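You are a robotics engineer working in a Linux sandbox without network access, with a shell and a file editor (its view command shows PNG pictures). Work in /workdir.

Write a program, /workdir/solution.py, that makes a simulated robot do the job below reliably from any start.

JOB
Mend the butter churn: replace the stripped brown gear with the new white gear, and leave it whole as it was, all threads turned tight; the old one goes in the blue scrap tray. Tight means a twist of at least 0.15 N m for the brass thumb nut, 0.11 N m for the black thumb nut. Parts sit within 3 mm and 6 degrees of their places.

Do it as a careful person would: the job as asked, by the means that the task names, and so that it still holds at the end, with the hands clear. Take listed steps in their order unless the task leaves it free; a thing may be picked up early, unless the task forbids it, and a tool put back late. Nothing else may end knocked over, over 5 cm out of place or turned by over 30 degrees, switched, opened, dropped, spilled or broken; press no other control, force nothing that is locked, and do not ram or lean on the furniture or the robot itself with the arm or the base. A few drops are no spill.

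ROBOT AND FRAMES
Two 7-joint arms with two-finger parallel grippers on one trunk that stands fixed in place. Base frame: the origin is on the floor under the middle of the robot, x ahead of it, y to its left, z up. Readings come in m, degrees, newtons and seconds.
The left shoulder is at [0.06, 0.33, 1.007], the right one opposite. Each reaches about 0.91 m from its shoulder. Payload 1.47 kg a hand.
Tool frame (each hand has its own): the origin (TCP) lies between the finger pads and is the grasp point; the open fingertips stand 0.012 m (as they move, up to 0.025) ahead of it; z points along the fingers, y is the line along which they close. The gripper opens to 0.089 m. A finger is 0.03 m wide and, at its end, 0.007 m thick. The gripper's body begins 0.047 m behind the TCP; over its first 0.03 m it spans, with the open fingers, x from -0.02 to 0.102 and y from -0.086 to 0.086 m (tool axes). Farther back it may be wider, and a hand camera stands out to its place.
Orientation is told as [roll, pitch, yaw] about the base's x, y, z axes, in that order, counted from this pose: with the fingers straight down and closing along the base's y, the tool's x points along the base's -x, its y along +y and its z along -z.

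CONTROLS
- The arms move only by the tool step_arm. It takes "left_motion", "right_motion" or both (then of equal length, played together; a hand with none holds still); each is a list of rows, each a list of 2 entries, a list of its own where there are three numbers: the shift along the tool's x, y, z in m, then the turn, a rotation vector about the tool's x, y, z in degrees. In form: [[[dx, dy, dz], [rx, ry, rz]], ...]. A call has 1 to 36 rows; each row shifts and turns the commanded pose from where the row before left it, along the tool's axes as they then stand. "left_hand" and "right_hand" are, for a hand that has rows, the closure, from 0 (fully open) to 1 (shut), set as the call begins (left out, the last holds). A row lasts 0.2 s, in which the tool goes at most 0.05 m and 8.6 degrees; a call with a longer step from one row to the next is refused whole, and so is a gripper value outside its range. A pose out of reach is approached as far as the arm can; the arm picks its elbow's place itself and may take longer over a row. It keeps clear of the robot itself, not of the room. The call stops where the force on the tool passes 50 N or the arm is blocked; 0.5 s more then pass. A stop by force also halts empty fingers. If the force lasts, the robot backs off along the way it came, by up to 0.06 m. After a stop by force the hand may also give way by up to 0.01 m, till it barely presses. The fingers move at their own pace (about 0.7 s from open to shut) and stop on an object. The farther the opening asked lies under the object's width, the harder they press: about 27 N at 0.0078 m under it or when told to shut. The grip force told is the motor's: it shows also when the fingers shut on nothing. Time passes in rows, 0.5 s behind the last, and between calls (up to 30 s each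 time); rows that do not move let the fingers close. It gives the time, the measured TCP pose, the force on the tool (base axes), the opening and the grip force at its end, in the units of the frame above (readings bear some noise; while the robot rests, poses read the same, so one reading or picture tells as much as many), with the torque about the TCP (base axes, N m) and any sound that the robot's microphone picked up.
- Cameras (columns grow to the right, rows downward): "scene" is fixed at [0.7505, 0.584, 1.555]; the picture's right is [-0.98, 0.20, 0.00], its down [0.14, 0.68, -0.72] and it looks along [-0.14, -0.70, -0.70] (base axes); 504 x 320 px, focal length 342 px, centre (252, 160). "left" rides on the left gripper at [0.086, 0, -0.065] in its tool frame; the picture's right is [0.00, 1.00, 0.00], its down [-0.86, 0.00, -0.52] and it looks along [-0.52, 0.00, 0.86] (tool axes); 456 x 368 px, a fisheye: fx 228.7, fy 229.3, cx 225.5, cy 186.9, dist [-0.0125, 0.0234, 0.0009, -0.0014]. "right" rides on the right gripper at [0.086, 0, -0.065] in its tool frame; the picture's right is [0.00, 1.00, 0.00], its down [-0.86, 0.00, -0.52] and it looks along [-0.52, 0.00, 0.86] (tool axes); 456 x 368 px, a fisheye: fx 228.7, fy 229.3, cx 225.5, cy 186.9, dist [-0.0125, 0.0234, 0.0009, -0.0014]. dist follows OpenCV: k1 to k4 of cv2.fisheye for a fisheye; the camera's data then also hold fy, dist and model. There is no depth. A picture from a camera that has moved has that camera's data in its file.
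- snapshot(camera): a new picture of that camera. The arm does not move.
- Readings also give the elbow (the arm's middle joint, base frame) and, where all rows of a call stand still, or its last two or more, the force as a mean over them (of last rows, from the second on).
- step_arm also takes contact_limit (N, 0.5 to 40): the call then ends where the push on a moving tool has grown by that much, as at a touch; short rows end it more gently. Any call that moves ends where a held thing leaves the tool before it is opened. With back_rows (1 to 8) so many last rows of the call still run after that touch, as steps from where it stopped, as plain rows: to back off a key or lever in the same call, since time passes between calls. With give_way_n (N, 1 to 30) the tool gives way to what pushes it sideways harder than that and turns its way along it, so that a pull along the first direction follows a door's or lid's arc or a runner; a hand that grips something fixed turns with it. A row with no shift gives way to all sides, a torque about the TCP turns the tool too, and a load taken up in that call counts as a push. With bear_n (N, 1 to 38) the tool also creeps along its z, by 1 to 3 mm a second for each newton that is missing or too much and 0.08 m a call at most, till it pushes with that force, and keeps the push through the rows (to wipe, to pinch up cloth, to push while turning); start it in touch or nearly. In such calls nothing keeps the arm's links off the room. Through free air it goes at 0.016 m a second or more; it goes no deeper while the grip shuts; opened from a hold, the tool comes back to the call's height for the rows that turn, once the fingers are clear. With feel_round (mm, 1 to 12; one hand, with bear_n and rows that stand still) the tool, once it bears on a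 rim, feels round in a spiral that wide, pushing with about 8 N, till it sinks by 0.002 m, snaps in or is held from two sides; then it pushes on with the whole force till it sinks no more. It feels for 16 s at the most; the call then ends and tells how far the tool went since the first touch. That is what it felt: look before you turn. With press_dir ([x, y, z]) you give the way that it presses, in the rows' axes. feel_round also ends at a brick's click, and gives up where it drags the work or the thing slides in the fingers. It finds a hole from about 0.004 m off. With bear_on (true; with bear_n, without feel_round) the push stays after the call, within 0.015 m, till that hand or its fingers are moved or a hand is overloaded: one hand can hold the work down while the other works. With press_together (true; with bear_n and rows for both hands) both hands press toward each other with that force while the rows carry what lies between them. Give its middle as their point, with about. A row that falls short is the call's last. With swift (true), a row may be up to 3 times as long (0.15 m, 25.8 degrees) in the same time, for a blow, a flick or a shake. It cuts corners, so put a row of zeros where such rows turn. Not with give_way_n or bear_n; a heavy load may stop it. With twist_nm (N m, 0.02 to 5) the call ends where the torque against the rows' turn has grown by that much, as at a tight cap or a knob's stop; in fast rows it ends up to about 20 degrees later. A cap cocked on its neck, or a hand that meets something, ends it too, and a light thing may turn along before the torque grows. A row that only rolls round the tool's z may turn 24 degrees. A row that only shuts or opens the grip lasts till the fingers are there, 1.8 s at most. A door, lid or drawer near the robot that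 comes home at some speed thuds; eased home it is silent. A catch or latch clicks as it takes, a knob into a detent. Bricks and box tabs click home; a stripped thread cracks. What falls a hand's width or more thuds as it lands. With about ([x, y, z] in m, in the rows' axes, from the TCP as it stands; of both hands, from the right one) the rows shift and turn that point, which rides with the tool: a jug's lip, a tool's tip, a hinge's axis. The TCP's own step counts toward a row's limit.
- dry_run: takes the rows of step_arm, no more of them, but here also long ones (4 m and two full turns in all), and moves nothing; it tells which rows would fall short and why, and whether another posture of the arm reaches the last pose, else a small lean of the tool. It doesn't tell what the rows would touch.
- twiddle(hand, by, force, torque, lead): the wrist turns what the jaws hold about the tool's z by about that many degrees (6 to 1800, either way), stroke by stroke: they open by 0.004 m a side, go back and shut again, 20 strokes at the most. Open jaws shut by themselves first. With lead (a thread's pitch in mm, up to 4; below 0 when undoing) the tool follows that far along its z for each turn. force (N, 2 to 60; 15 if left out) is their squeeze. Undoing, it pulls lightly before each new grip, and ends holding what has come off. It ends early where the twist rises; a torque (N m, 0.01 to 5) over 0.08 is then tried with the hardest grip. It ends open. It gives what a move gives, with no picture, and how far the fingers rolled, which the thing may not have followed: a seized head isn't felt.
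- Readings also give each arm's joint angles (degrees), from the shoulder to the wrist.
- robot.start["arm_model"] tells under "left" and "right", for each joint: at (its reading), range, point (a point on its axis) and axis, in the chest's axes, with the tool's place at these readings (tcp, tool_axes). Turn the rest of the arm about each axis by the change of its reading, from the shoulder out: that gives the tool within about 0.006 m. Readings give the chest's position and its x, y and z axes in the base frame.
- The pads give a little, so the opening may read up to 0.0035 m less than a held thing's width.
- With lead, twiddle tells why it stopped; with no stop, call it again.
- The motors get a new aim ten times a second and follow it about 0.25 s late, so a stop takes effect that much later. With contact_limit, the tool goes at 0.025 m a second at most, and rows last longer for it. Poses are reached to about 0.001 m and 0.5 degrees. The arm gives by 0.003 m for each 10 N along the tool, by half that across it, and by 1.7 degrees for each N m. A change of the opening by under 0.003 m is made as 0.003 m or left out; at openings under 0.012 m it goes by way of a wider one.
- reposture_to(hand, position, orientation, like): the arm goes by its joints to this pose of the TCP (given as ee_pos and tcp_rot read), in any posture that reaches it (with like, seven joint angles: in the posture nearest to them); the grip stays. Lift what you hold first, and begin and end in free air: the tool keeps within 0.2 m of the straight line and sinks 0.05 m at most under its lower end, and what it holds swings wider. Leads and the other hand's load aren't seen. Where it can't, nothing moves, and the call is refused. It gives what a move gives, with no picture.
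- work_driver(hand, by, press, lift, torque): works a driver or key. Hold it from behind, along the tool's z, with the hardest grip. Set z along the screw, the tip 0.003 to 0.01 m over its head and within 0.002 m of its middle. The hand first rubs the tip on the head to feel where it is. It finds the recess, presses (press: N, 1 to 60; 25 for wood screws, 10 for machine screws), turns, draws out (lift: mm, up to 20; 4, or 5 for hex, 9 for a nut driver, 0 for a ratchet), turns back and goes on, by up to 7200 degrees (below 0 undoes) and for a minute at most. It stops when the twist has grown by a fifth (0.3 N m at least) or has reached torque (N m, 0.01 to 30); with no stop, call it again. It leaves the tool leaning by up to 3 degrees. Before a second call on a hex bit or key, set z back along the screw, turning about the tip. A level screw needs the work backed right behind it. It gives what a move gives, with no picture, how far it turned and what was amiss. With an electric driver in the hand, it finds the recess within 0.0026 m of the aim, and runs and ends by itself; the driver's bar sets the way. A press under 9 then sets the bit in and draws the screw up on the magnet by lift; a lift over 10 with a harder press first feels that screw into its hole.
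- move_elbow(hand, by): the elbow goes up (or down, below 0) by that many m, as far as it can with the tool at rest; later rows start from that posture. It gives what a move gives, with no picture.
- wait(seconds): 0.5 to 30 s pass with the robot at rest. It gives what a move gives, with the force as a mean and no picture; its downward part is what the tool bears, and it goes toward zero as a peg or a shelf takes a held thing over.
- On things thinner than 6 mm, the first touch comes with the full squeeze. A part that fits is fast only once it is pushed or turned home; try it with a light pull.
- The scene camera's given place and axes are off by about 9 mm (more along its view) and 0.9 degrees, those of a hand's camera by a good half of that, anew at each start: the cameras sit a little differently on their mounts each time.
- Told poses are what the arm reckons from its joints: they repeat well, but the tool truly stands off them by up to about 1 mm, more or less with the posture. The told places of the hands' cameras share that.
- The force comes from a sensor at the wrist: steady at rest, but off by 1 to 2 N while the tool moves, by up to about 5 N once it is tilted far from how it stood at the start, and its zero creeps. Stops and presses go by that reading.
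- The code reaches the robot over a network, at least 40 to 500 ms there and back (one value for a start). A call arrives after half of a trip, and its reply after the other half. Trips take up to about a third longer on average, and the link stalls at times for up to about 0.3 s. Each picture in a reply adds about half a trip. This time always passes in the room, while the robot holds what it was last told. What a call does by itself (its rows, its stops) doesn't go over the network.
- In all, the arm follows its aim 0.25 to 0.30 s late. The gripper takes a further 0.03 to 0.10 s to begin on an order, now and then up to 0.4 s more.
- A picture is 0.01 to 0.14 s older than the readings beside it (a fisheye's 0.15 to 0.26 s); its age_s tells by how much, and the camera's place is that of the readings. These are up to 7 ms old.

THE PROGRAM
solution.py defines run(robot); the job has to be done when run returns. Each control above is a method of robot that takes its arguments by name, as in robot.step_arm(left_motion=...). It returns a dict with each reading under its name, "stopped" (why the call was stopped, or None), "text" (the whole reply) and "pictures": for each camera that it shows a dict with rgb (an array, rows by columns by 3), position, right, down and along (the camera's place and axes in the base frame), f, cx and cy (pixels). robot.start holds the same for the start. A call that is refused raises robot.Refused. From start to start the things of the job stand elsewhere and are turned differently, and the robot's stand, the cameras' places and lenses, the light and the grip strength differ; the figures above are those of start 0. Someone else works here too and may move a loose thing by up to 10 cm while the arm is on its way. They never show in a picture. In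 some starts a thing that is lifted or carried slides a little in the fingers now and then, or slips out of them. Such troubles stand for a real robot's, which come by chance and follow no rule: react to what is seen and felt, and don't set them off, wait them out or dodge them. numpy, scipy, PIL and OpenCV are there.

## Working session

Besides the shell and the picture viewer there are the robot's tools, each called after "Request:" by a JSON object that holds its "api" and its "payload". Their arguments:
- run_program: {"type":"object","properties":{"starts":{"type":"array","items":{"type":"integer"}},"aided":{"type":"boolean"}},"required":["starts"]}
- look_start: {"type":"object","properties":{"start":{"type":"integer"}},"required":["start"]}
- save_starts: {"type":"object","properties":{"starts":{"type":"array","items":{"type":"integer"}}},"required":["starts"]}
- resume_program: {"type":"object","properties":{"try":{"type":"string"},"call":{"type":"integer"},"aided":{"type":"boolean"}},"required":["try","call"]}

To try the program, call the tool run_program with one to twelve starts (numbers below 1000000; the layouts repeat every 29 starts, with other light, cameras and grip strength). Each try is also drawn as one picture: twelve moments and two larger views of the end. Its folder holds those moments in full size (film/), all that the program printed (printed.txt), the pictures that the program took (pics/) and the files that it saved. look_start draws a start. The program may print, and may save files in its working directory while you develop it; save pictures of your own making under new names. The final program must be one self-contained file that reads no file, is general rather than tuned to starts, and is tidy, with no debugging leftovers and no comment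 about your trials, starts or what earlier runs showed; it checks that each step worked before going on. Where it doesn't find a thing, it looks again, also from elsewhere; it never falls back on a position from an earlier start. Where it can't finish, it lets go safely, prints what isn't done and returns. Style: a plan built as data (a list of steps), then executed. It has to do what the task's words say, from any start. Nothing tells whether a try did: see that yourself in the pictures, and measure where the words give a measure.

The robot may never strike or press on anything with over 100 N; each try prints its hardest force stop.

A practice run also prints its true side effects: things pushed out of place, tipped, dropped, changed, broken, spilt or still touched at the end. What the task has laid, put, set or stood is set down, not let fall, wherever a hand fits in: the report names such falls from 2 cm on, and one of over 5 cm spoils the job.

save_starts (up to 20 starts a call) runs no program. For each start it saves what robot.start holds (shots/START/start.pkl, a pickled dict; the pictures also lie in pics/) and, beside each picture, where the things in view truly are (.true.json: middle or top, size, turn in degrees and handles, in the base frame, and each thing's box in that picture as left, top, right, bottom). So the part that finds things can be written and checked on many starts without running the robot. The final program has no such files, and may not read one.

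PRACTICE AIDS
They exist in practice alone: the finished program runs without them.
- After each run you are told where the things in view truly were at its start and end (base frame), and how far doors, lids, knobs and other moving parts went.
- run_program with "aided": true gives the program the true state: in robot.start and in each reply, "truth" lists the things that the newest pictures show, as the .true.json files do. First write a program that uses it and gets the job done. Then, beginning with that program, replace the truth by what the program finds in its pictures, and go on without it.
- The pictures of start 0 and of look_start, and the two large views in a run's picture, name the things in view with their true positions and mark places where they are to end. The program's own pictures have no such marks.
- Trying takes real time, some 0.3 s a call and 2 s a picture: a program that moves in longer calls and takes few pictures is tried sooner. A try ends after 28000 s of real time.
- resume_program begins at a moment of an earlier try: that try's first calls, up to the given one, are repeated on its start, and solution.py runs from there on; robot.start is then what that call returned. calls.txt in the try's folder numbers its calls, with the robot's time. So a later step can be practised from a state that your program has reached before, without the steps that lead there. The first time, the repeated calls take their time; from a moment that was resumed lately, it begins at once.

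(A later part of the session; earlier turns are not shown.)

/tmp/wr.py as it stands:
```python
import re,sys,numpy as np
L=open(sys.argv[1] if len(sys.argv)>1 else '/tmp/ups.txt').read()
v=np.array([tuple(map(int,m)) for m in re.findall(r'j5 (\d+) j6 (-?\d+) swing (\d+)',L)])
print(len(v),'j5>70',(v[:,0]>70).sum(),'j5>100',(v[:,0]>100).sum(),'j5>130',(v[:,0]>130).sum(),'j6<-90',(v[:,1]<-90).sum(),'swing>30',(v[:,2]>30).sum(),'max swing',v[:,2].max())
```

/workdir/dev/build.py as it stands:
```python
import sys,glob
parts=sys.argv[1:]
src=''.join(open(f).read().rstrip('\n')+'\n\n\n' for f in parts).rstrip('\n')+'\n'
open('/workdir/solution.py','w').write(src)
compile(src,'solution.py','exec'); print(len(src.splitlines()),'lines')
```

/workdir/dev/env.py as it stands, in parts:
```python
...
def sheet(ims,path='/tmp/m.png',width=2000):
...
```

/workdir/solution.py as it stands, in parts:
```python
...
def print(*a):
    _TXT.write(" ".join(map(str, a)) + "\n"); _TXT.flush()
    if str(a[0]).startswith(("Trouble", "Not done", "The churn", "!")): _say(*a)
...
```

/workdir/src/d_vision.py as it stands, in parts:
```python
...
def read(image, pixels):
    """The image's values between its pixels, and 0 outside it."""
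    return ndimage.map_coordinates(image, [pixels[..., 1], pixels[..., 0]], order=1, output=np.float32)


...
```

```bash
cd /workdir; for s in 359 360 361; do echo "== $s"; grep -E "lie_of |Trouble|knocked|^== step|tighten " runs/074_start$s/trace.txt | grep -v "^#" | cut -c1-150 | sed -n '8,60p'; done; tail -20 /tmp/fall.txt | cut -c1-250; pgrep -f upsets.py
```

```text
== 359
! knocked brass nut [ 0.7598 -0.3406  0.7398  0.    ]
! knocked black nut [ 0.6252 -0.4603  0.7398  0.    ]
== step 12 install ('brass nut',)
Trouble at 'screw on the brass nut': the right hand has missed the brass nut
== step 12 install ('brass nut',)
Trouble at 'screw on the brass nut': the right hand has missed the brass nut
   lie_of (Lie(tip=90.0, spin=0.0, grip=(0.0, 0.0, 0.008), skew=0.0), array([  0.7703,  -0.34  ,   0.7398, 180.    ]))
Trouble at 'screw on the brass nut': the brass nut has slipped out of the right hand
   lie_of (Lie(tip=90.0, spin=0.0, grip=(0.0, 0.0, 0.008), skew=0.0), array([  0.7295,  -0.3264,   0.7398, 144.    ]))
   lie_of (None, array([ 0.7683, -0.3403,  0.7398,  0.    ]))
== step 12 install ('brass nut',)
   tighten ('brass nut', 'idle', np.float64(-0.02), np.float64(0.16999999999999998))
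   tighten ('brass nut', 'idle', np.float64(-0.02), np.float64(0.18))
== step 13 install ('crank',)
Trouble at 'fit the crank': the crank has slipped out of the right hand
   lie_of (None, array([  0.7296,  -0.4583,   0.7398, 142.2956]))
   lie_of (Lie(tip=90.0, spin=0.0, grip=(0.0, 0.0, 0.008), skew=0.0), array([  0.6403,  -0.4683,   0.7398, 174.    ]))
   lie_of (Lie(tip=180.0, spin=0.0, grip=(0.0, 0.0, 0.0), skew=0.0), array([ 0.6486, -0.4787,  0.7398,  0.    ]))
   lie_of (Lie(tip=90.0, spin=0.0, grip=(0.0, 0.0, 0.008), skew=0.0), array([  0.6546,  -0.4887,   0.7398, 174.    ]))
   lie_of (None, array([ 0.6533, -0.4812,  0.7398,  0.    ]))
== step 13 install ('crank',)
== step 14 install ('black nut',)
   tighten ('black nut', 'idle', np.float64(-0.03), np.float64(0.17))
== step 15 restore_churn ()
== step 16 point_crank ()
== step 17 clear_hands ()
== 360
! knocked brass nut [ 0.7159 -0.5204  0.7398  0.    ]
! knocked black nut [ 0.6254 -0.1304  0.7398  0.    ]
== step 12 install ('brass nut',)
   tighten ('brass nut', 'idle', np.float64(0.01), np.float64(0.19))
== step 13 install ('crank',)
== step 14 install ('black nut',)
Trouble at 'screw on the black nut': the right hand has missed the black nut
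== step 14 install ('black nut',)
Trouble at 'screw on the black nut': the right hand has missed the black nut
   lie_of (Lie(tip=90.0, spin=0.0, grip=(0.0, 0.0, 0.008), skew=0.0), array([ 0.6468, -0.1234,  0.7398, 18.    ]))
   lie_of (Lie(tip=180.0, spin=0.0, grip=(0.0, 0.0, 0.0), skew=0.0), array([ 0.6499, -0.1285,  0.7398,  0.    ]))
   lie_of (Lie(tip=90.0, spin=0.0, grip=(0.0, 0.0, 0.008), skew=0.0), array([ 0.6484, -0.1157,  0.7398, 24.    ]))
   lie_of (None, array([ 0.6602, -0.1187,  0.7398,  0.    ]))
== step 14 install ('black nut',)
   tighten ('black nut', 'idle', np.float64(0.01), np.float64(0.21))
== step 15 restore_churn ()
== step 16 point_crank ()
== step 17 clear_hands ()
== 361
! knocked brass nut [ 0.7442 -0.2345  0.7395  0.    ]
! knocked black nut [ 0.6101 -0.3399  0.7395  0.    ]
== step 12 install ('brass nut',)
Trouble at 'screw on the brass nut': the right hand has missed the brass nut
== step 12 install ('brass nut',)
Trouble at 'screw on the brass nut': the right hand has missed the brass nut
   lie_of (Lie(tip=90.0, spin=0.0, grip=(0.0, 0.0, 0.008), skew=0.0), array([  0.7451,  -0.2228,   0.7395, 258.    ]))
   lie_of (Lie(tip=180.0, spin=0.0, grip=(0.0, 0.0, 0.0), skew=0.0), array([ 0.7459, -0.23  ,  0.7395,  0.    ]))
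   lie_of (Lie(tip=90.0, spin=0.0, grip=(0.0, 0.0, 0.008), skew=0.0), array([  0.734 ,  -0.2256,   0.7395, 270.    ]))
   lie_of (Lie(tip=90.0, spin=0.0, grip=(0.0, 0.0, 0.008), skew=0.0), array([ 0.7466, -0.2352,  0.7395, 36.    ]))
   lie_of (None, array([ 0.7458, -0.2277,  0.7395,  0.    ]))
== step 12 install ('brass nut',)
   tighten ('brass nut', 'idle', np.float64(0.01), np.float64(0.16999999999999998))
   tighten ('brass nut', 'idle', np.float64(0.01), np.float64(0.21))
== step 13 install ('crank',)
Trouble at 'fit the crank': the crank has slipped out of the right hand
   lie_of (None, array([  0.7015,  -0.4435,   0.7395, 166.2375]))
== step 13 install ('crank',)
== step 14 install ('black nut',)
Trouble at 'screw on the black nut': the right hand has missed the black nut
== step 14 install ('black nut',)
Trouble at 'screw on the black nut': the right hand has missed the black nut
   lie_of (Lie(tip=90.0, spin=0.0, grip=(0.0, 0.0, 0.008), skew=0.0), array([ 0.6325, -0.3379,  0.7395,  0.    ]))
   lie_of (Lie(tip=180.0, spin=0.0, grip=(0.0, 0.0, 0.0), skew=0.0), array([ 0.6188, -0.3701,  0.7395,  0.    ]))
   lie_of (Lie(tip=90.0, spin=0.0, grip=(0.0, 0.0, 0.008), skew=0.0), array([ 0.6237, -0.3735,  0.7395,  0.    ]))
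   lie_of (None, array([ 0.6435, -0.3991,  0.7395,  0.    ]))
== step 14 install ('black nut',)
   tighten ('black nut', 'idle', np.float64(0.01), np.float64(0.16))
== step 15 restore_churn ()
== step 16 point_crank ()
== step 17 clear_hands ()
    fell to [ 0.683 -0.423] flat slip remove>lay_aside>put>put 
    fell to [ 0.669 -0.418] flat slip remove>lay_aside>put>put 
    fell to [0.712 0.054] flat slip scrap>put>put 
    fell to [0.796 0.016] lying 110 slip install>bring_near>hand_on>lay_aside>put>put 
    fell to [ 0.648 -0.021] lying 205 slip install>insert 
    fell to [ 0.579 -0.362] flat slip install>insert 
    fell to [ 0.659 -0.414] lying 173 slip install>insert 
    fell to [ 0.75  -0.299] flat slip install>insert 
    fell to [ 0.732 -0.332] flat slip install>insert 
    fell to [ 0.632 -0.421] flat slip install>insert 
    fell to [ 0.664 -0.312] lying 152 slip install>insert 
black nut 1 of 85
brass nut 1 of 81
brown gear 0 of 52
cover 0 of 83
crank 1 of 79
white gear 0 of 49
44/4/1 fell to [ 0.761 -0.282] lying 21 churn [ 0.65 -0.17] [tip0>0.0, tip0>0.0, tip0>0.0, tip0>0.0, tip0>0.0, tip0>0.0, tip0>0.0] take off the crank: the crank cant be stood up j5 35 j6 36 swing 0 18s
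49/5/0 fell to [ 0.619 -0.152] flat churn [ 0.69 -0.13] [] later: the brass nut cant be brought where it has to go j5 35 j6 39 swing 23 22s
49/14/0 fell to [ 0.607 -0.166] flat churn [ 0.69 -0.13] [] screw on the black nut: the black nut cant be brought where it has to go j5 61 j6 31 swing 23 41s
```

```bash
cd /workdir; python3 /tmp/wr.py; grep -c BLOCK /tmp/ups.txt; python3 - <<'E'
import glob,cv2
exec(open('/workdir/dev/env.py').read())
sheet([cv2.imread(f) for f in sorted(glob.glob('/tmp/ups/*.png'))],'/tmp/m.png',1960)
E
```

```text
429 j5>70 0 j5>100 0 j5>130 0 j6<-90 0 swing>30 0 max swing 24
1
```

View /tmp/m.png

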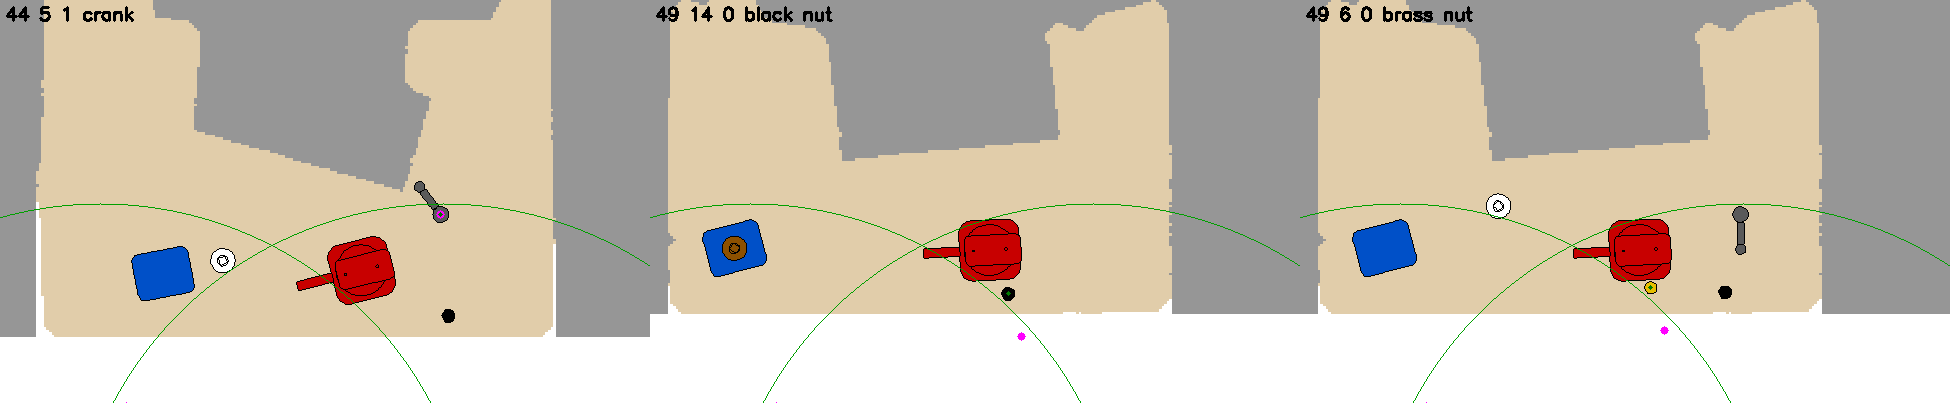

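```bash
cd /workdir; awk 'length>120' src/*.py; python3 dev/build.py src/*.py; cp solution.py dev/keep/clean_v075.py; python3 -m pyflakes solution.py 2>&1 | head; python3 -c "import solution; print(len(solution.PLAN))"
```

```text
1910 lines
python3.13: No module named pyflakes
18
```

Request:
{"api": "run_program", "payload": {"starts": [1060,1061,1062,1063,1064,1065,1066,1067,1068,1069,1070,1071]}}

```text
start 1060: the program ran to its end; ended at 902 s after 398 calls; force stops 0; side effects: none; picture: runs/075_start1060/film.png
truly, at the start (base frame, m): butter churn middle [0.689, -0.119, 0.855], turned -102.0 degrees; new white gear middle [0.748, -0.271, 0.77], turned 83.0 degrees; gear cover middle [0.681, -0.157, 0.917], turned -102.0 degrees; churn crank middle [0.669, -0.213, 0.963], turned -102.0 degrees; brass thumb nut middle [0.689, -0.12, 0.929], turned -102.0 degrees; black thumb nut middle [0.676, -0.182, 0.969], turned -102.0 degrees; stripped brown gear middle [0.676, -0.182, 0.93], turned -102.0 degrees; churn scrap top [0.625, 0.078, 0.744], turned -58.0 degrees
truly, at the end (base frame, m): butter churn middle [0.694, -0.116, 0.855], turned -108.0 degrees; new white gear middle [0.674, -0.178, 0.93], turned 71.0 degrees; gear cover middle [0.681, -0.155, 0.917], turned -109.0 degrees; churn crank middle [0.664, -0.208, 0.963], turned -109.0 degrees; brass thumb nut middle [0.693, -0.118, 0.929], turned 172.0 degrees; black thumb nut middle [0.673, -0.178, 0.969], turned -14.0 degrees; stripped brown gear middle [0.625, 0.079, 0.774], turned -74.0 degrees; churn scrap top [0.625, 0.078, 0.744], turned -58.0 degrees
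The churn is mended.

start 1061: the program ran to its end; ended at 1201 s after 536 calls; force stops 0; side effects: none; picture: runs/075_start1061/film.png
truly, at the start (base frame, m): butter churn middle [0.724, -0.166, 0.855], turned -103.0 degrees; new white gear middle [0.853, -0.109, 0.77], turned 47.0 degrees; gear cover middle [0.715, -0.205, 0.917], turned -103.0 degrees; churn crank middle [0.703, -0.26, 0.963], turned -103.0 degrees; brass thumb nut middle [0.723, -0.167, 0.929], turned -103.0 degrees; black thumb nut middle [0.71, -0.229, 0.969], turned -103.0 degrees; stripped brown gear middle [0.71, -0.229, 0.93], turned -103.0 degrees; churn scrap top [0.717, 0.314, 0.744], turned -105.0 degrees
truly, at the end (base frame, m): butter churn middle [0.725, -0.165, 0.855], turned -104.0 degrees; gear cover middle [0.716, -0.204, 0.917], turned -103.0 degrees; churn crank middle [0.702, -0.258, 0.963], turned -106.0 degrees; brass thumb nut middle [0.725, -0.167, 0.929], turned 101.0 degrees; black thumb nut middle [0.71, -0.228, 0.969], turned -3.0 degrees; stripped brown gear middle [0.718, 0.315, 0.774], turned -42.0 degrees; churn scrap top [0.717, 0.314, 0.744], turned -105.0 degrees
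Trouble at 'screw on the brass nut': the brass nut has slipped out of the right hand
The churn is mended.

start 1062: the program ran to its end; ended at 1046 s after 434 calls; force stops 0; side effects: none; picture: runs/075_start1062/film.png
truly, at the start (base frame, m): butter churn middle [0.692, -0.2, 0.855], turned -83.0 degrees; new white gear middle [0.665, -0.011, 0.77], turned 115.0 degrees; gear cover middle [0.697, -0.239, 0.917], turned -83.0 degrees; churn crank middle [0.704, -0.295, 0.963], turned -83.0 degrees; brass thumb nut middle [0.692, -0.202, 0.929], turned -83.0 degrees; black thumb nut middle [0.7, -0.264, 0.969], turned -83.0 degrees; stripped brown gear middle [0.7, -0.264, 0.93], turned -83.0 degrees; churn scrap top [0.638, 0.26, 0.744], turned -108.0 degrees
truly, at the end (base frame, m): butter churn middle [0.692, -0.201, 0.855], turned -82.0 degrees; new white gear middle [0.702, -0.265, 0.93], turned 96.0 degrees; gear cover middle [0.698, -0.239, 0.917], turned -83.0 degrees; churn crank middle [0.705, -0.296, 0.963], turned -84.0 degrees; brass thumb nut middle [0.693, -0.202, 0.929], turned 143.0 degrees; black thumb nut middle [0.701, -0.265, 0.969], turned 15.0 degrees; stripped brown gear middle [0.638, 0.261, 0.774], turned -34.0 degrees; churn scrap top [0.638, 0.26, 0.744], turned -108.0 degrees
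Trouble at 'measure the churn': the views of the churn don't agree
Trouble at 'take off the brass nut': the brass nut has slipped out of the right hand
The churn is mended.

start 1063: the program ran to its end; ended at 1003 s after 417 calls; force stops 0; side effects: none; picture: runs/075_start1063/film.png
truly, at the start (base frame, m): butter churn middle [0.682, -0.247, 0.855], turned -99.0 degrees; new white gear middle [0.808, 0.037, 0.77], turned 47.0 degrees; gear cover middle [0.676, -0.286, 0.917], turned -99.0 degrees; churn crank middle [0.667, -0.342, 0.963], turned -99.0 degrees; brass thumb nut middle [0.682, -0.249, 0.929], turned -99.0 degrees; black thumb nut middle [0.672, -0.311, 0.969], turned -99.0 degrees; stripped brown gear middle [0.672, -0.311, 0.93], turned -99.0 degrees; churn scrap top [0.652, 0.158, 0.744], turned -79.0 degrees
truly, at the end (base frame, m): butter churn middle [0.682, -0.248, 0.855], turned -99.0 degrees; new white gear middle [0.673, -0.311, 0.93], turned -12.0 degrees; gear cover middle [0.677, -0.287, 0.917], turned -99.0 degrees; churn crank middle [0.666, -0.342, 0.964], turned -102.0 degrees; brass thumb nut middle [0.682, -0.249, 0.929], turned 108.0 degrees; black thumb nut middle [0.672, -0.311, 0.969], turned -23.0 degrees; stripped brown gear middle [0.654, 0.159, 0.774], turned 40.0 degrees; churn scrap top [0.652, 0.158, 0.744], turned -79.0 degrees
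The churn is mended.

start 1064: the program ran to its end; ended at 794 s after 399 calls; force stops 0; side effects: none; picture: runs/075_start1064/film.png
truly, at the start (base frame, m): butter churn middle [0.69, -0.097, 0.855], turned -87.0 degrees; new white gear middle [0.776, 0.141, 0.77], turned 130.0 degrees; gear cover middle [0.692, -0.137, 0.917], turned -87.0 degrees; churn crank middle [0.694, -0.193, 0.963], turned -87.0 degrees; brass thumb nut middle [0.69, -0.099, 0.929], turned -87.0 degrees; black thumb nut middle [0.693, -0.162, 0.969], turned -87.0 degrees; stripped brown gear middle [0.693, -0.162, 0.93], turned -87.0 degrees; churn scrap top [0.695, 0.36, 0.744], turned -75.0 degrees
truly, at the end (base frame, m): butter churn middle [0.69, -0.097, 0.855], turned -87.0 degrees; new white gear middle [0.776, 0.141, 0.77], turned 130.0 degrees; gear cover middle [0.692, -0.137, 0.917], turned -88.0 degrees; churn crank middle [0.729, -0.341, 0.762], turned -180.0 degrees; brass thumb nut middle [0.673, -0.106, 0.93], turned -139.0 degrees; black thumb nut middle [0.609, -0.295, 0.748], turned 112.0 degrees; stripped brown gear middle [0.692, -0.162, 0.93], turned -87.0 degrees; churn scrap top [0.695, 0.36, 0.744], turned -75.0 degrees
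Trouble at 'take off the brass nut': the brass nut has slipped out of the right hand
Trouble at 'take off the brass nut': the brass nut is nowhere to be seen
Trouble at 'take off the brass nut': the brass nut is nowhere to be seen
Trouble at 'take off the brass nut': the brass nut is nowhere to be seen
Trouble at 'take off the brass nut': the brass nut is nowhere to be seen
Trouble at 'take off the brass nut': the brass nut is nowhere to be seen
Trouble at 'take off the brass nut': the brass nut is nowhere to be seen
Trouble at 'take off the brass nut': the brass nut is nowhere to be seen
Not done: take off the brass nut; take off the cover; put the brown gear in the tray; fit the white gear; stand the churn where it stood; fit the cover; screw on the brass nut; fit the crank; screw on the black nut; stand the churn where it stood; point the crank as it was; take the hands away

start 1065: the program ran to its end; ended at 979 s after 434 calls; force stops 0; side effects: none; picture: runs/075_start1065/film.png
truly, at the start (base frame, m): butter churn middle [0.67, -0.144, 0.855], turned -60.0 degrees; new white gear middle [0.666, -0.328, 0.77], turned -135.0 degrees; gear cover middle [0.69, -0.178, 0.917], turned -60.0 degrees; churn crank middle [0.718, -0.227, 0.963], turned -60.0 degrees; brass thumb nut middle [0.67, -0.146, 0.929], turned -60.0 degrees; black thumb nut middle [0.702, -0.2, 0.969], turned -60.0 degrees; stripped brown gear middle [0.702, -0.2, 0.93], turned -60.0 degrees; churn scrap top [0.677, 0.158, 0.744], turned -93.0 degrees
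truly, at the end (base frame, m): butter churn middle [0.67, -0.145, 0.855], turned -59.0 degrees; new white gear middle [0.703, -0.2, 0.93], turned -58.0 degrees; gear cover middle [0.691, -0.179, 0.917], turned -59.0 degrees; churn crank middle [0.72, -0.226, 0.963], turned -58.0 degrees; brass thumb nut middle [0.67, -0.146, 0.929], turned 144.0 degrees; black thumb nut middle [0.702, -0.2, 0.969], turned 30.0 degrees; stripped brown gear middle [0.679, 0.158, 0.774], turned -10.0 degrees; churn scrap top [0.677, 0.158, 0.744], turned -93.0 degrees
Trouble at 'screw on the black nut': the right hand has missed the black nut
The churn is mended.

start 1066: the program ran to its end; ended at 1027 s after 424 calls; force stops 0; side effects: none; picture: runs/075_start1066/film.png
truly, at the start (base frame, m): butter churn middle [0.679, -0.031, 0.855], turned -113.0 degrees; new white gear middle [0.737, -0.224, 0.77], turned -172.0 degrees; gear cover middle [0.664, -0.068, 0.917], turned -113.0 degrees; churn crank middle [0.641, -0.119, 0.963], turned -113.0 degrees; brass thumb nut middle [0.679, -0.033, 0.929], turned -113.0 degrees; black thumb nut middle [0.654, -0.091, 0.969], turned -113.0 degrees; stripped brown gear middle [0.654, -0.091, 0.93], turned -113.0 degrees; churn scrap top [0.606, 0.219, 0.744], turned -111.0 degrees
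truly, at the end (base frame, m): butter churn middle [0.681, -0.03, 0.855], turned -116.0 degrees; new white gear middle [0.653, -0.088, 0.93], turned 153.0 degrees; gear cover middle [0.664, -0.066, 0.917], turned -117.0 degrees; churn crank middle [0.639, -0.117, 0.964], turned -117.0 degrees; stripped brown gear middle [0.606, 0.219, 0.774], turned -114.0 degrees; churn scrap top [0.606, 0.219, 0.744], turned -111.0 degrees; blue scrap tray middle [0.606, 0.219, 0.751], turned -111.0 degrees
The churn is mended.

start 1067: the program ran to its end; ended at 969 s after 414 calls; force stops 0; side effects: none; picture: runs/075_start1067/film.png
truly, at the start (base frame, m): butter churn middle [0.632, -0.097, 0.855], turned -61.0 degrees; new white gear middle [0.803, -0.01, 0.77], turned -124.0 degrees; gear cover middle [0.651, -0.131, 0.917], turned -61.0 degrees; churn crank middle [0.679, -0.181, 0.963], turned -61.0 degrees; brass thumb nut middle [0.633, -0.098, 0.929], turned -61.0 degrees; black thumb nut middle [0.664, -0.153, 0.969], turned -61.0 degrees; stripped brown gear middle [0.664, -0.153, 0.93], turned -61.0 degrees; churn scrap top [0.739, 0.267, 0.744], turned -123.0 degrees
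truly, at the end (base frame, m): butter churn middle [0.632, -0.098, 0.855], turned -61.0 degrees; new white gear middle [0.664, -0.154, 0.93], turned -153.0 degrees; gear cover middle [0.652, -0.133, 0.917], turned -61.0 degrees; churn crank middle [0.679, -0.181, 0.963], turned -63.0 degrees; brass thumb nut middle [0.633, -0.099, 0.929], turned -154.0 degrees; black thumb nut middle [0.664, -0.154, 0.969], turned -156.0 degrees; stripped brown gear middle [0.739, 0.267, 0.774], turned 0.0 degrees; churn scrap top [0.739, 0.267, 0.744], turned -123.0 degrees
The churn is mended.

start 1068: the program ran to its end; ended at 1143 s after 458 calls; force stops 0; side effects: none; picture: runs/075_start1068/film.png
truly, at the start (base frame, m): butter churn middle [0.675, -0.022, 0.855], turned -110.0 degrees; new white gear middle [0.848, 0.102, 0.77], turned 49.0 degrees; gear cover middle [0.662, -0.059, 0.917], turned -110.0 degrees; churn crank middle [0.643, -0.112, 0.963], turned -110.0 degrees; brass thumb nut middle [0.675, -0.024, 0.929], turned -110.0 degrees; black thumb nut middle [0.653, -0.083, 0.969], turned -110.0 degrees; stripped brown gear middle [0.653, -0.083, 0.93], turned -110.0 degrees; churn scrap top [0.662, 0.239, 0.744], turned -57.0 degrees
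truly, at the end (base frame, m): butter churn middle [0.672, -0.019, 0.855], turned -108.0 degrees; new white gear middle [0.653, -0.081, 0.93], turned -111.0 degrees; gear cover middle [0.659, -0.057, 0.917], turned -108.0 degrees; churn crank middle [0.641, -0.11, 0.964], turned -112.0 degrees; brass thumb nut middle [0.672, -0.02, 0.929], turned -82.0 degrees; stripped brown gear middle [0.662, 0.237, 0.774], turned -140.0 degrees; churn scrap top [0.662, 0.239, 0.744], turned -57.0 degrees
Trouble at 'fit the crank': the fingers don't find the flats of the gear
The churn is mended.

start 1069: the program ran to its end; ended at 1003 s after 448 calls; force stops 0; side effects: none; picture: runs/075_start1069/film.png
truly, at the start (base frame, m): butter churn middle [0.629, -0.139, 0.855], turned -95.0 degrees; new white gear middle [0.743, 0.023, 0.77], turned -8.0 degrees; gear cover middle [0.626, -0.179, 0.917], turned -95.0 degrees; churn crank middle [0.621, -0.235, 0.963], turned -95.0 degrees; brass thumb nut middle [0.629, -0.141, 0.929], turned -95.0 degrees; black thumb nut middle [0.624, -0.204, 0.969], turned -95.0 degrees; stripped brown gear middle [0.624, -0.204, 0.93], turned -95.0 degrees; churn scrap top [0.779, 0.281, 0.744], turned -106.0 degrees
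truly, at the end (base frame, m): butter churn middle [0.629, -0.14, 0.855], turned -97.0 degrees; new white gear middle [0.621, -0.204, 0.93], turned -8.0 degrees; gear cover middle [0.623, -0.179, 0.917], turned -98.0 degrees; churn crank middle [0.617, -0.235, 0.963], turned -99.0 degrees; brass thumb nut middle [0.628, -0.141, 0.929], turned 119.0 degrees; black thumb nut middle [0.621, -0.204, 0.969], turned 160.0 degrees; stripped brown gear middle [0.779, 0.279, 0.774], turned 0.0 degrees; churn scrap top [0.779, 0.281, 0.744], turned -106.0 degrees
truly, parts that move: wheelie bin lid turns from 0 (shut) to 110 (open) degrees: -0 at the start, -0 to -0 on the way, -0 at the end
Trouble at 'screw on the brass nut': the brass nut has slipped out of the right hand
The churn is mended.

start 1070: the program ran to its end; ended at 1153 s after 429 calls; force stops 0; side effects: none; picture: runs/075_start1070/film.png
truly, at the start (base frame, m): butter churn middle [0.724, -0.221, 0.855], turned -101.0 degrees; new white gear middle [0.745, -0.052, 0.77], turned -133.0 degrees; gear cover middle [0.717, -0.259, 0.917], turned -101.0 degrees; churn crank middle [0.706, -0.315, 0.963], turned -101.0 degrees; brass thumb nut middle [0.724, -0.222, 0.929], turned -101.0 degrees; black thumb nut middle [0.712, -0.284, 0.969], turned -101.0 degrees; stripped brown gear middle [0.712, -0.284, 0.93], turned -101.0 degrees; churn scrap top [0.692, 0.225, 0.744], turned -75.0 degrees
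truly, at the end (base frame, m): butter churn middle [0.726, -0.223, 0.855], turned -105.0 degrees; new white gear middle [0.71, -0.286, 0.93], turned -108.0 degrees; gear cover middle [0.716, -0.261, 0.917], turned -106.0 degrees; churn crank middle [0.701, -0.316, 0.963], turned -108.0 degrees; brass thumb nut middle [0.726, -0.225, 0.929], turned 152.0 degrees; black thumb nut middle [0.709, -0.286, 0.969], turned -8.0 degrees; stripped brown gear middle [0.691, 0.225, 0.774], turned 37.0 degrees; churn scrap top [0.692, 0.225, 0.744], turned -75.0 degrees
The churn is mended.

start 1071: the program ran to its end; ended at 1003 s after 418 calls; force stops 0; side effects: none; picture: runs/075_start1071/film.png
truly, at the start (base frame, m): butter churn middle [0.668, -0.201, 0.855], turned -102.0 degrees; new white gear middle [0.709, -0.418, 0.77], turned 15.0 degrees; gear cover middle [0.66, -0.239, 0.917], turned -102.0 degrees; churn crank middle [0.648, -0.294, 0.963], turned -102.0 degrees; brass thumb nut middle [0.668, -0.202, 0.929], turned -102.0 degrees; black thumb nut middle [0.655, -0.264, 0.969], turned -102.0 degrees; stripped brown gear middle [0.655, -0.264, 0.93], turned -102.0 degrees; churn scrap top [0.649, 0.173, 0.744], turned -116.0 degrees
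truly, at the end (base frame, m): butter churn middle [0.67, -0.201, 0.855], turned -103.0 degrees; new white gear middle [0.656, -0.264, 0.93], turned -14.0 degrees; gear cover middle [0.662, -0.239, 0.917], turned -103.0 degrees; churn crank middle [0.648, -0.294, 0.963], turned -104.0 degrees; brass thumb nut middle [0.669, -0.202, 0.929], turned -85.0 degrees; black thumb nut middle [0.655, -0.264, 0.969], turned -179.0 degrees; stripped brown gear middle [0.65, 0.173, 0.774], turned -69.0 degrees; churn scrap top [0.649, 0.173, 0.744], turned -116.0 degrees
The churn is mended.
```

```bash
cd /workdir; python3 - <<'E'
import glob,cv2,numpy as np,re
ims=[]
for s in (1061,1066,1068):
    f=sorted(glob.glob(f'runs/075_start{s}/pics/*_right.png'),key=lambda p:int(re.findall(r'(\d+)_right',p)[0]))[-1]
    im=cv2.resize(cv2.imread(f),None,fx=1.4,fy=1.4,interpolation=cv2.INTER_CUBIC); cv2.putText(im,f'{s} {f.split("/")[-1]}',(10,25),0,0.7,(255,255,255),2); ims.append(im)
fs=sorted(glob.glob('runs/075_start1064/pics/*_right.png'),key=lambda p:int(re.findall(r'(\d+)_right',p)[0]))
print([f.split('/')[-1][:3] for f in fs][:45])
cv2.imwrite('/tmp/m.png',np.hstack(ims))
E
grep -n snapshot runs/075_start1064/calls.txt | sed -n 10,24p | tr '\n' ';'
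```

```text
['000', '005', '007', '010', '013', '015', '018', '020', '029', '031', '110', '122', '198', '203', '205', '207', '209', '211', '213', '215', '220', '222', '224', '226', '228', '230', '232', '235', '239', '241', '243', '245', '247', '249', '252', '256', '258', '260', '262', '264', '266', '268', '271', '275', '277']
85:85 212.5 s snapshot;95:95 237.9 s snapshot;161:161 412.7 s snapshot;165:165 419.9 s snapshot;167:167 423.0 s snapshot;169:169 426.1 s snapshot;171:171 428.9 s snapshot;173:173 431.9 s snapshot;175:175 434.8 s snapshot;177:177 438.3 s snapshot;181:181 444.6 s snapshot;183:183 447.7 s snapshot;185:185 450.8 s snapshot;187:187 453.6 s snapshot;189:189 456.6 s snapshot;
```

View /tmp/m.png

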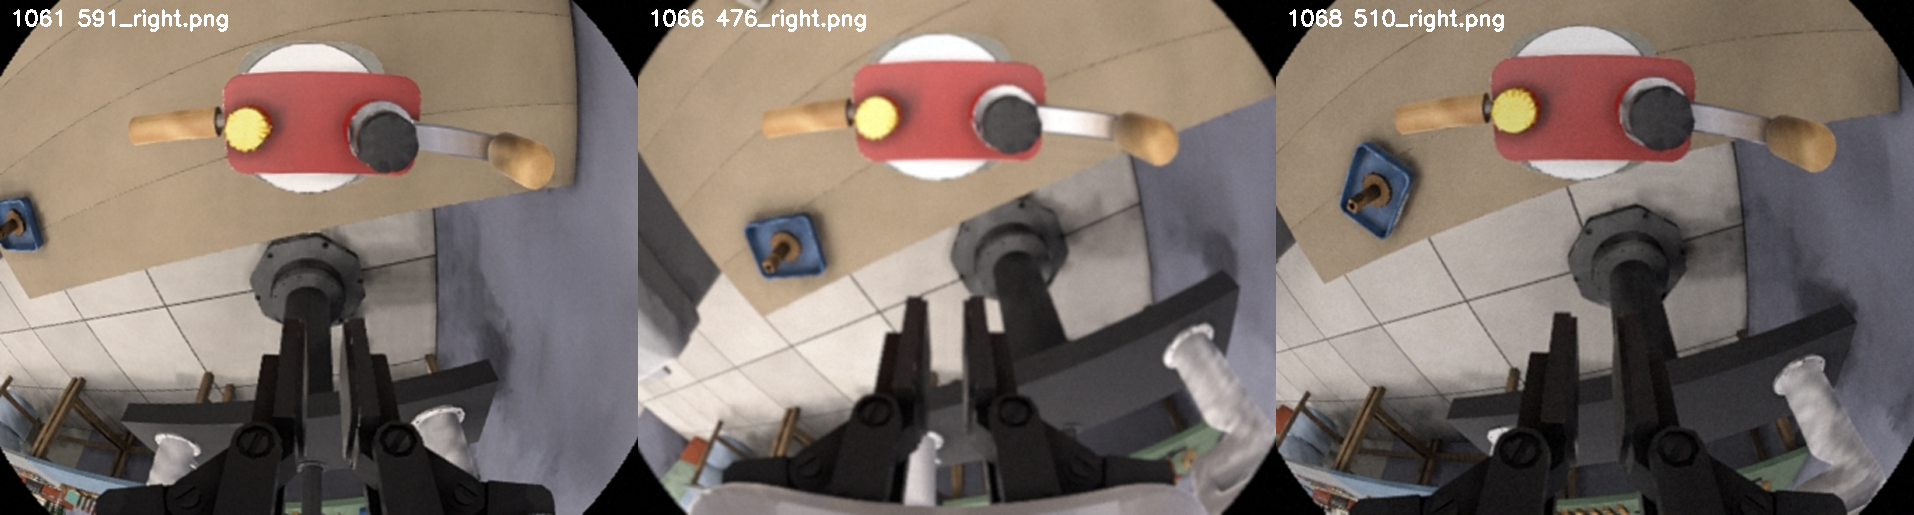

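```bash
cd /workdir; python3 - <<'E'
import glob,cv2,numpy as np,re
ims=[]
for n in (122,198,203,205,207,215):
    im=cv2.imread(f'runs/075_start1064/pics/{n}_right.png'); im=cv2.resize(im,None,fx=1.4,fy=1.4,interpolation=cv2.INTER_CUBIC); cv2.putText(im,str(n),(10,25),0,0.7,(255,255,255),2); ims.append(im)
cv2.imwrite('/tmp/m.png',np.vstack([np.hstack(ims[:3]),np.hstack(ims[3:])]))
E
sed -n 150,166p runs/075_start1064/calls.txt | tr '\n' ';'
```

```text
150 379.4 s step_arm;151 383.0 s step_arm;152 384.4 s step_arm;153 386.5 s step_arm;154 394.5 s step_arm;155 398.2 s step_arm;156 399.4 s step_arm;157 403.7 s step_arm;158 405.1 s step_arm;159 407.3 s step_arm;160 412.5 s step_arm;161 412.7 s snapshot;162 416.0 s step_arm;163 417.1 s reposture_to;164 419.7 s step_arm;165 419.9 s snapshot;166 422.8 s step_arm;
```

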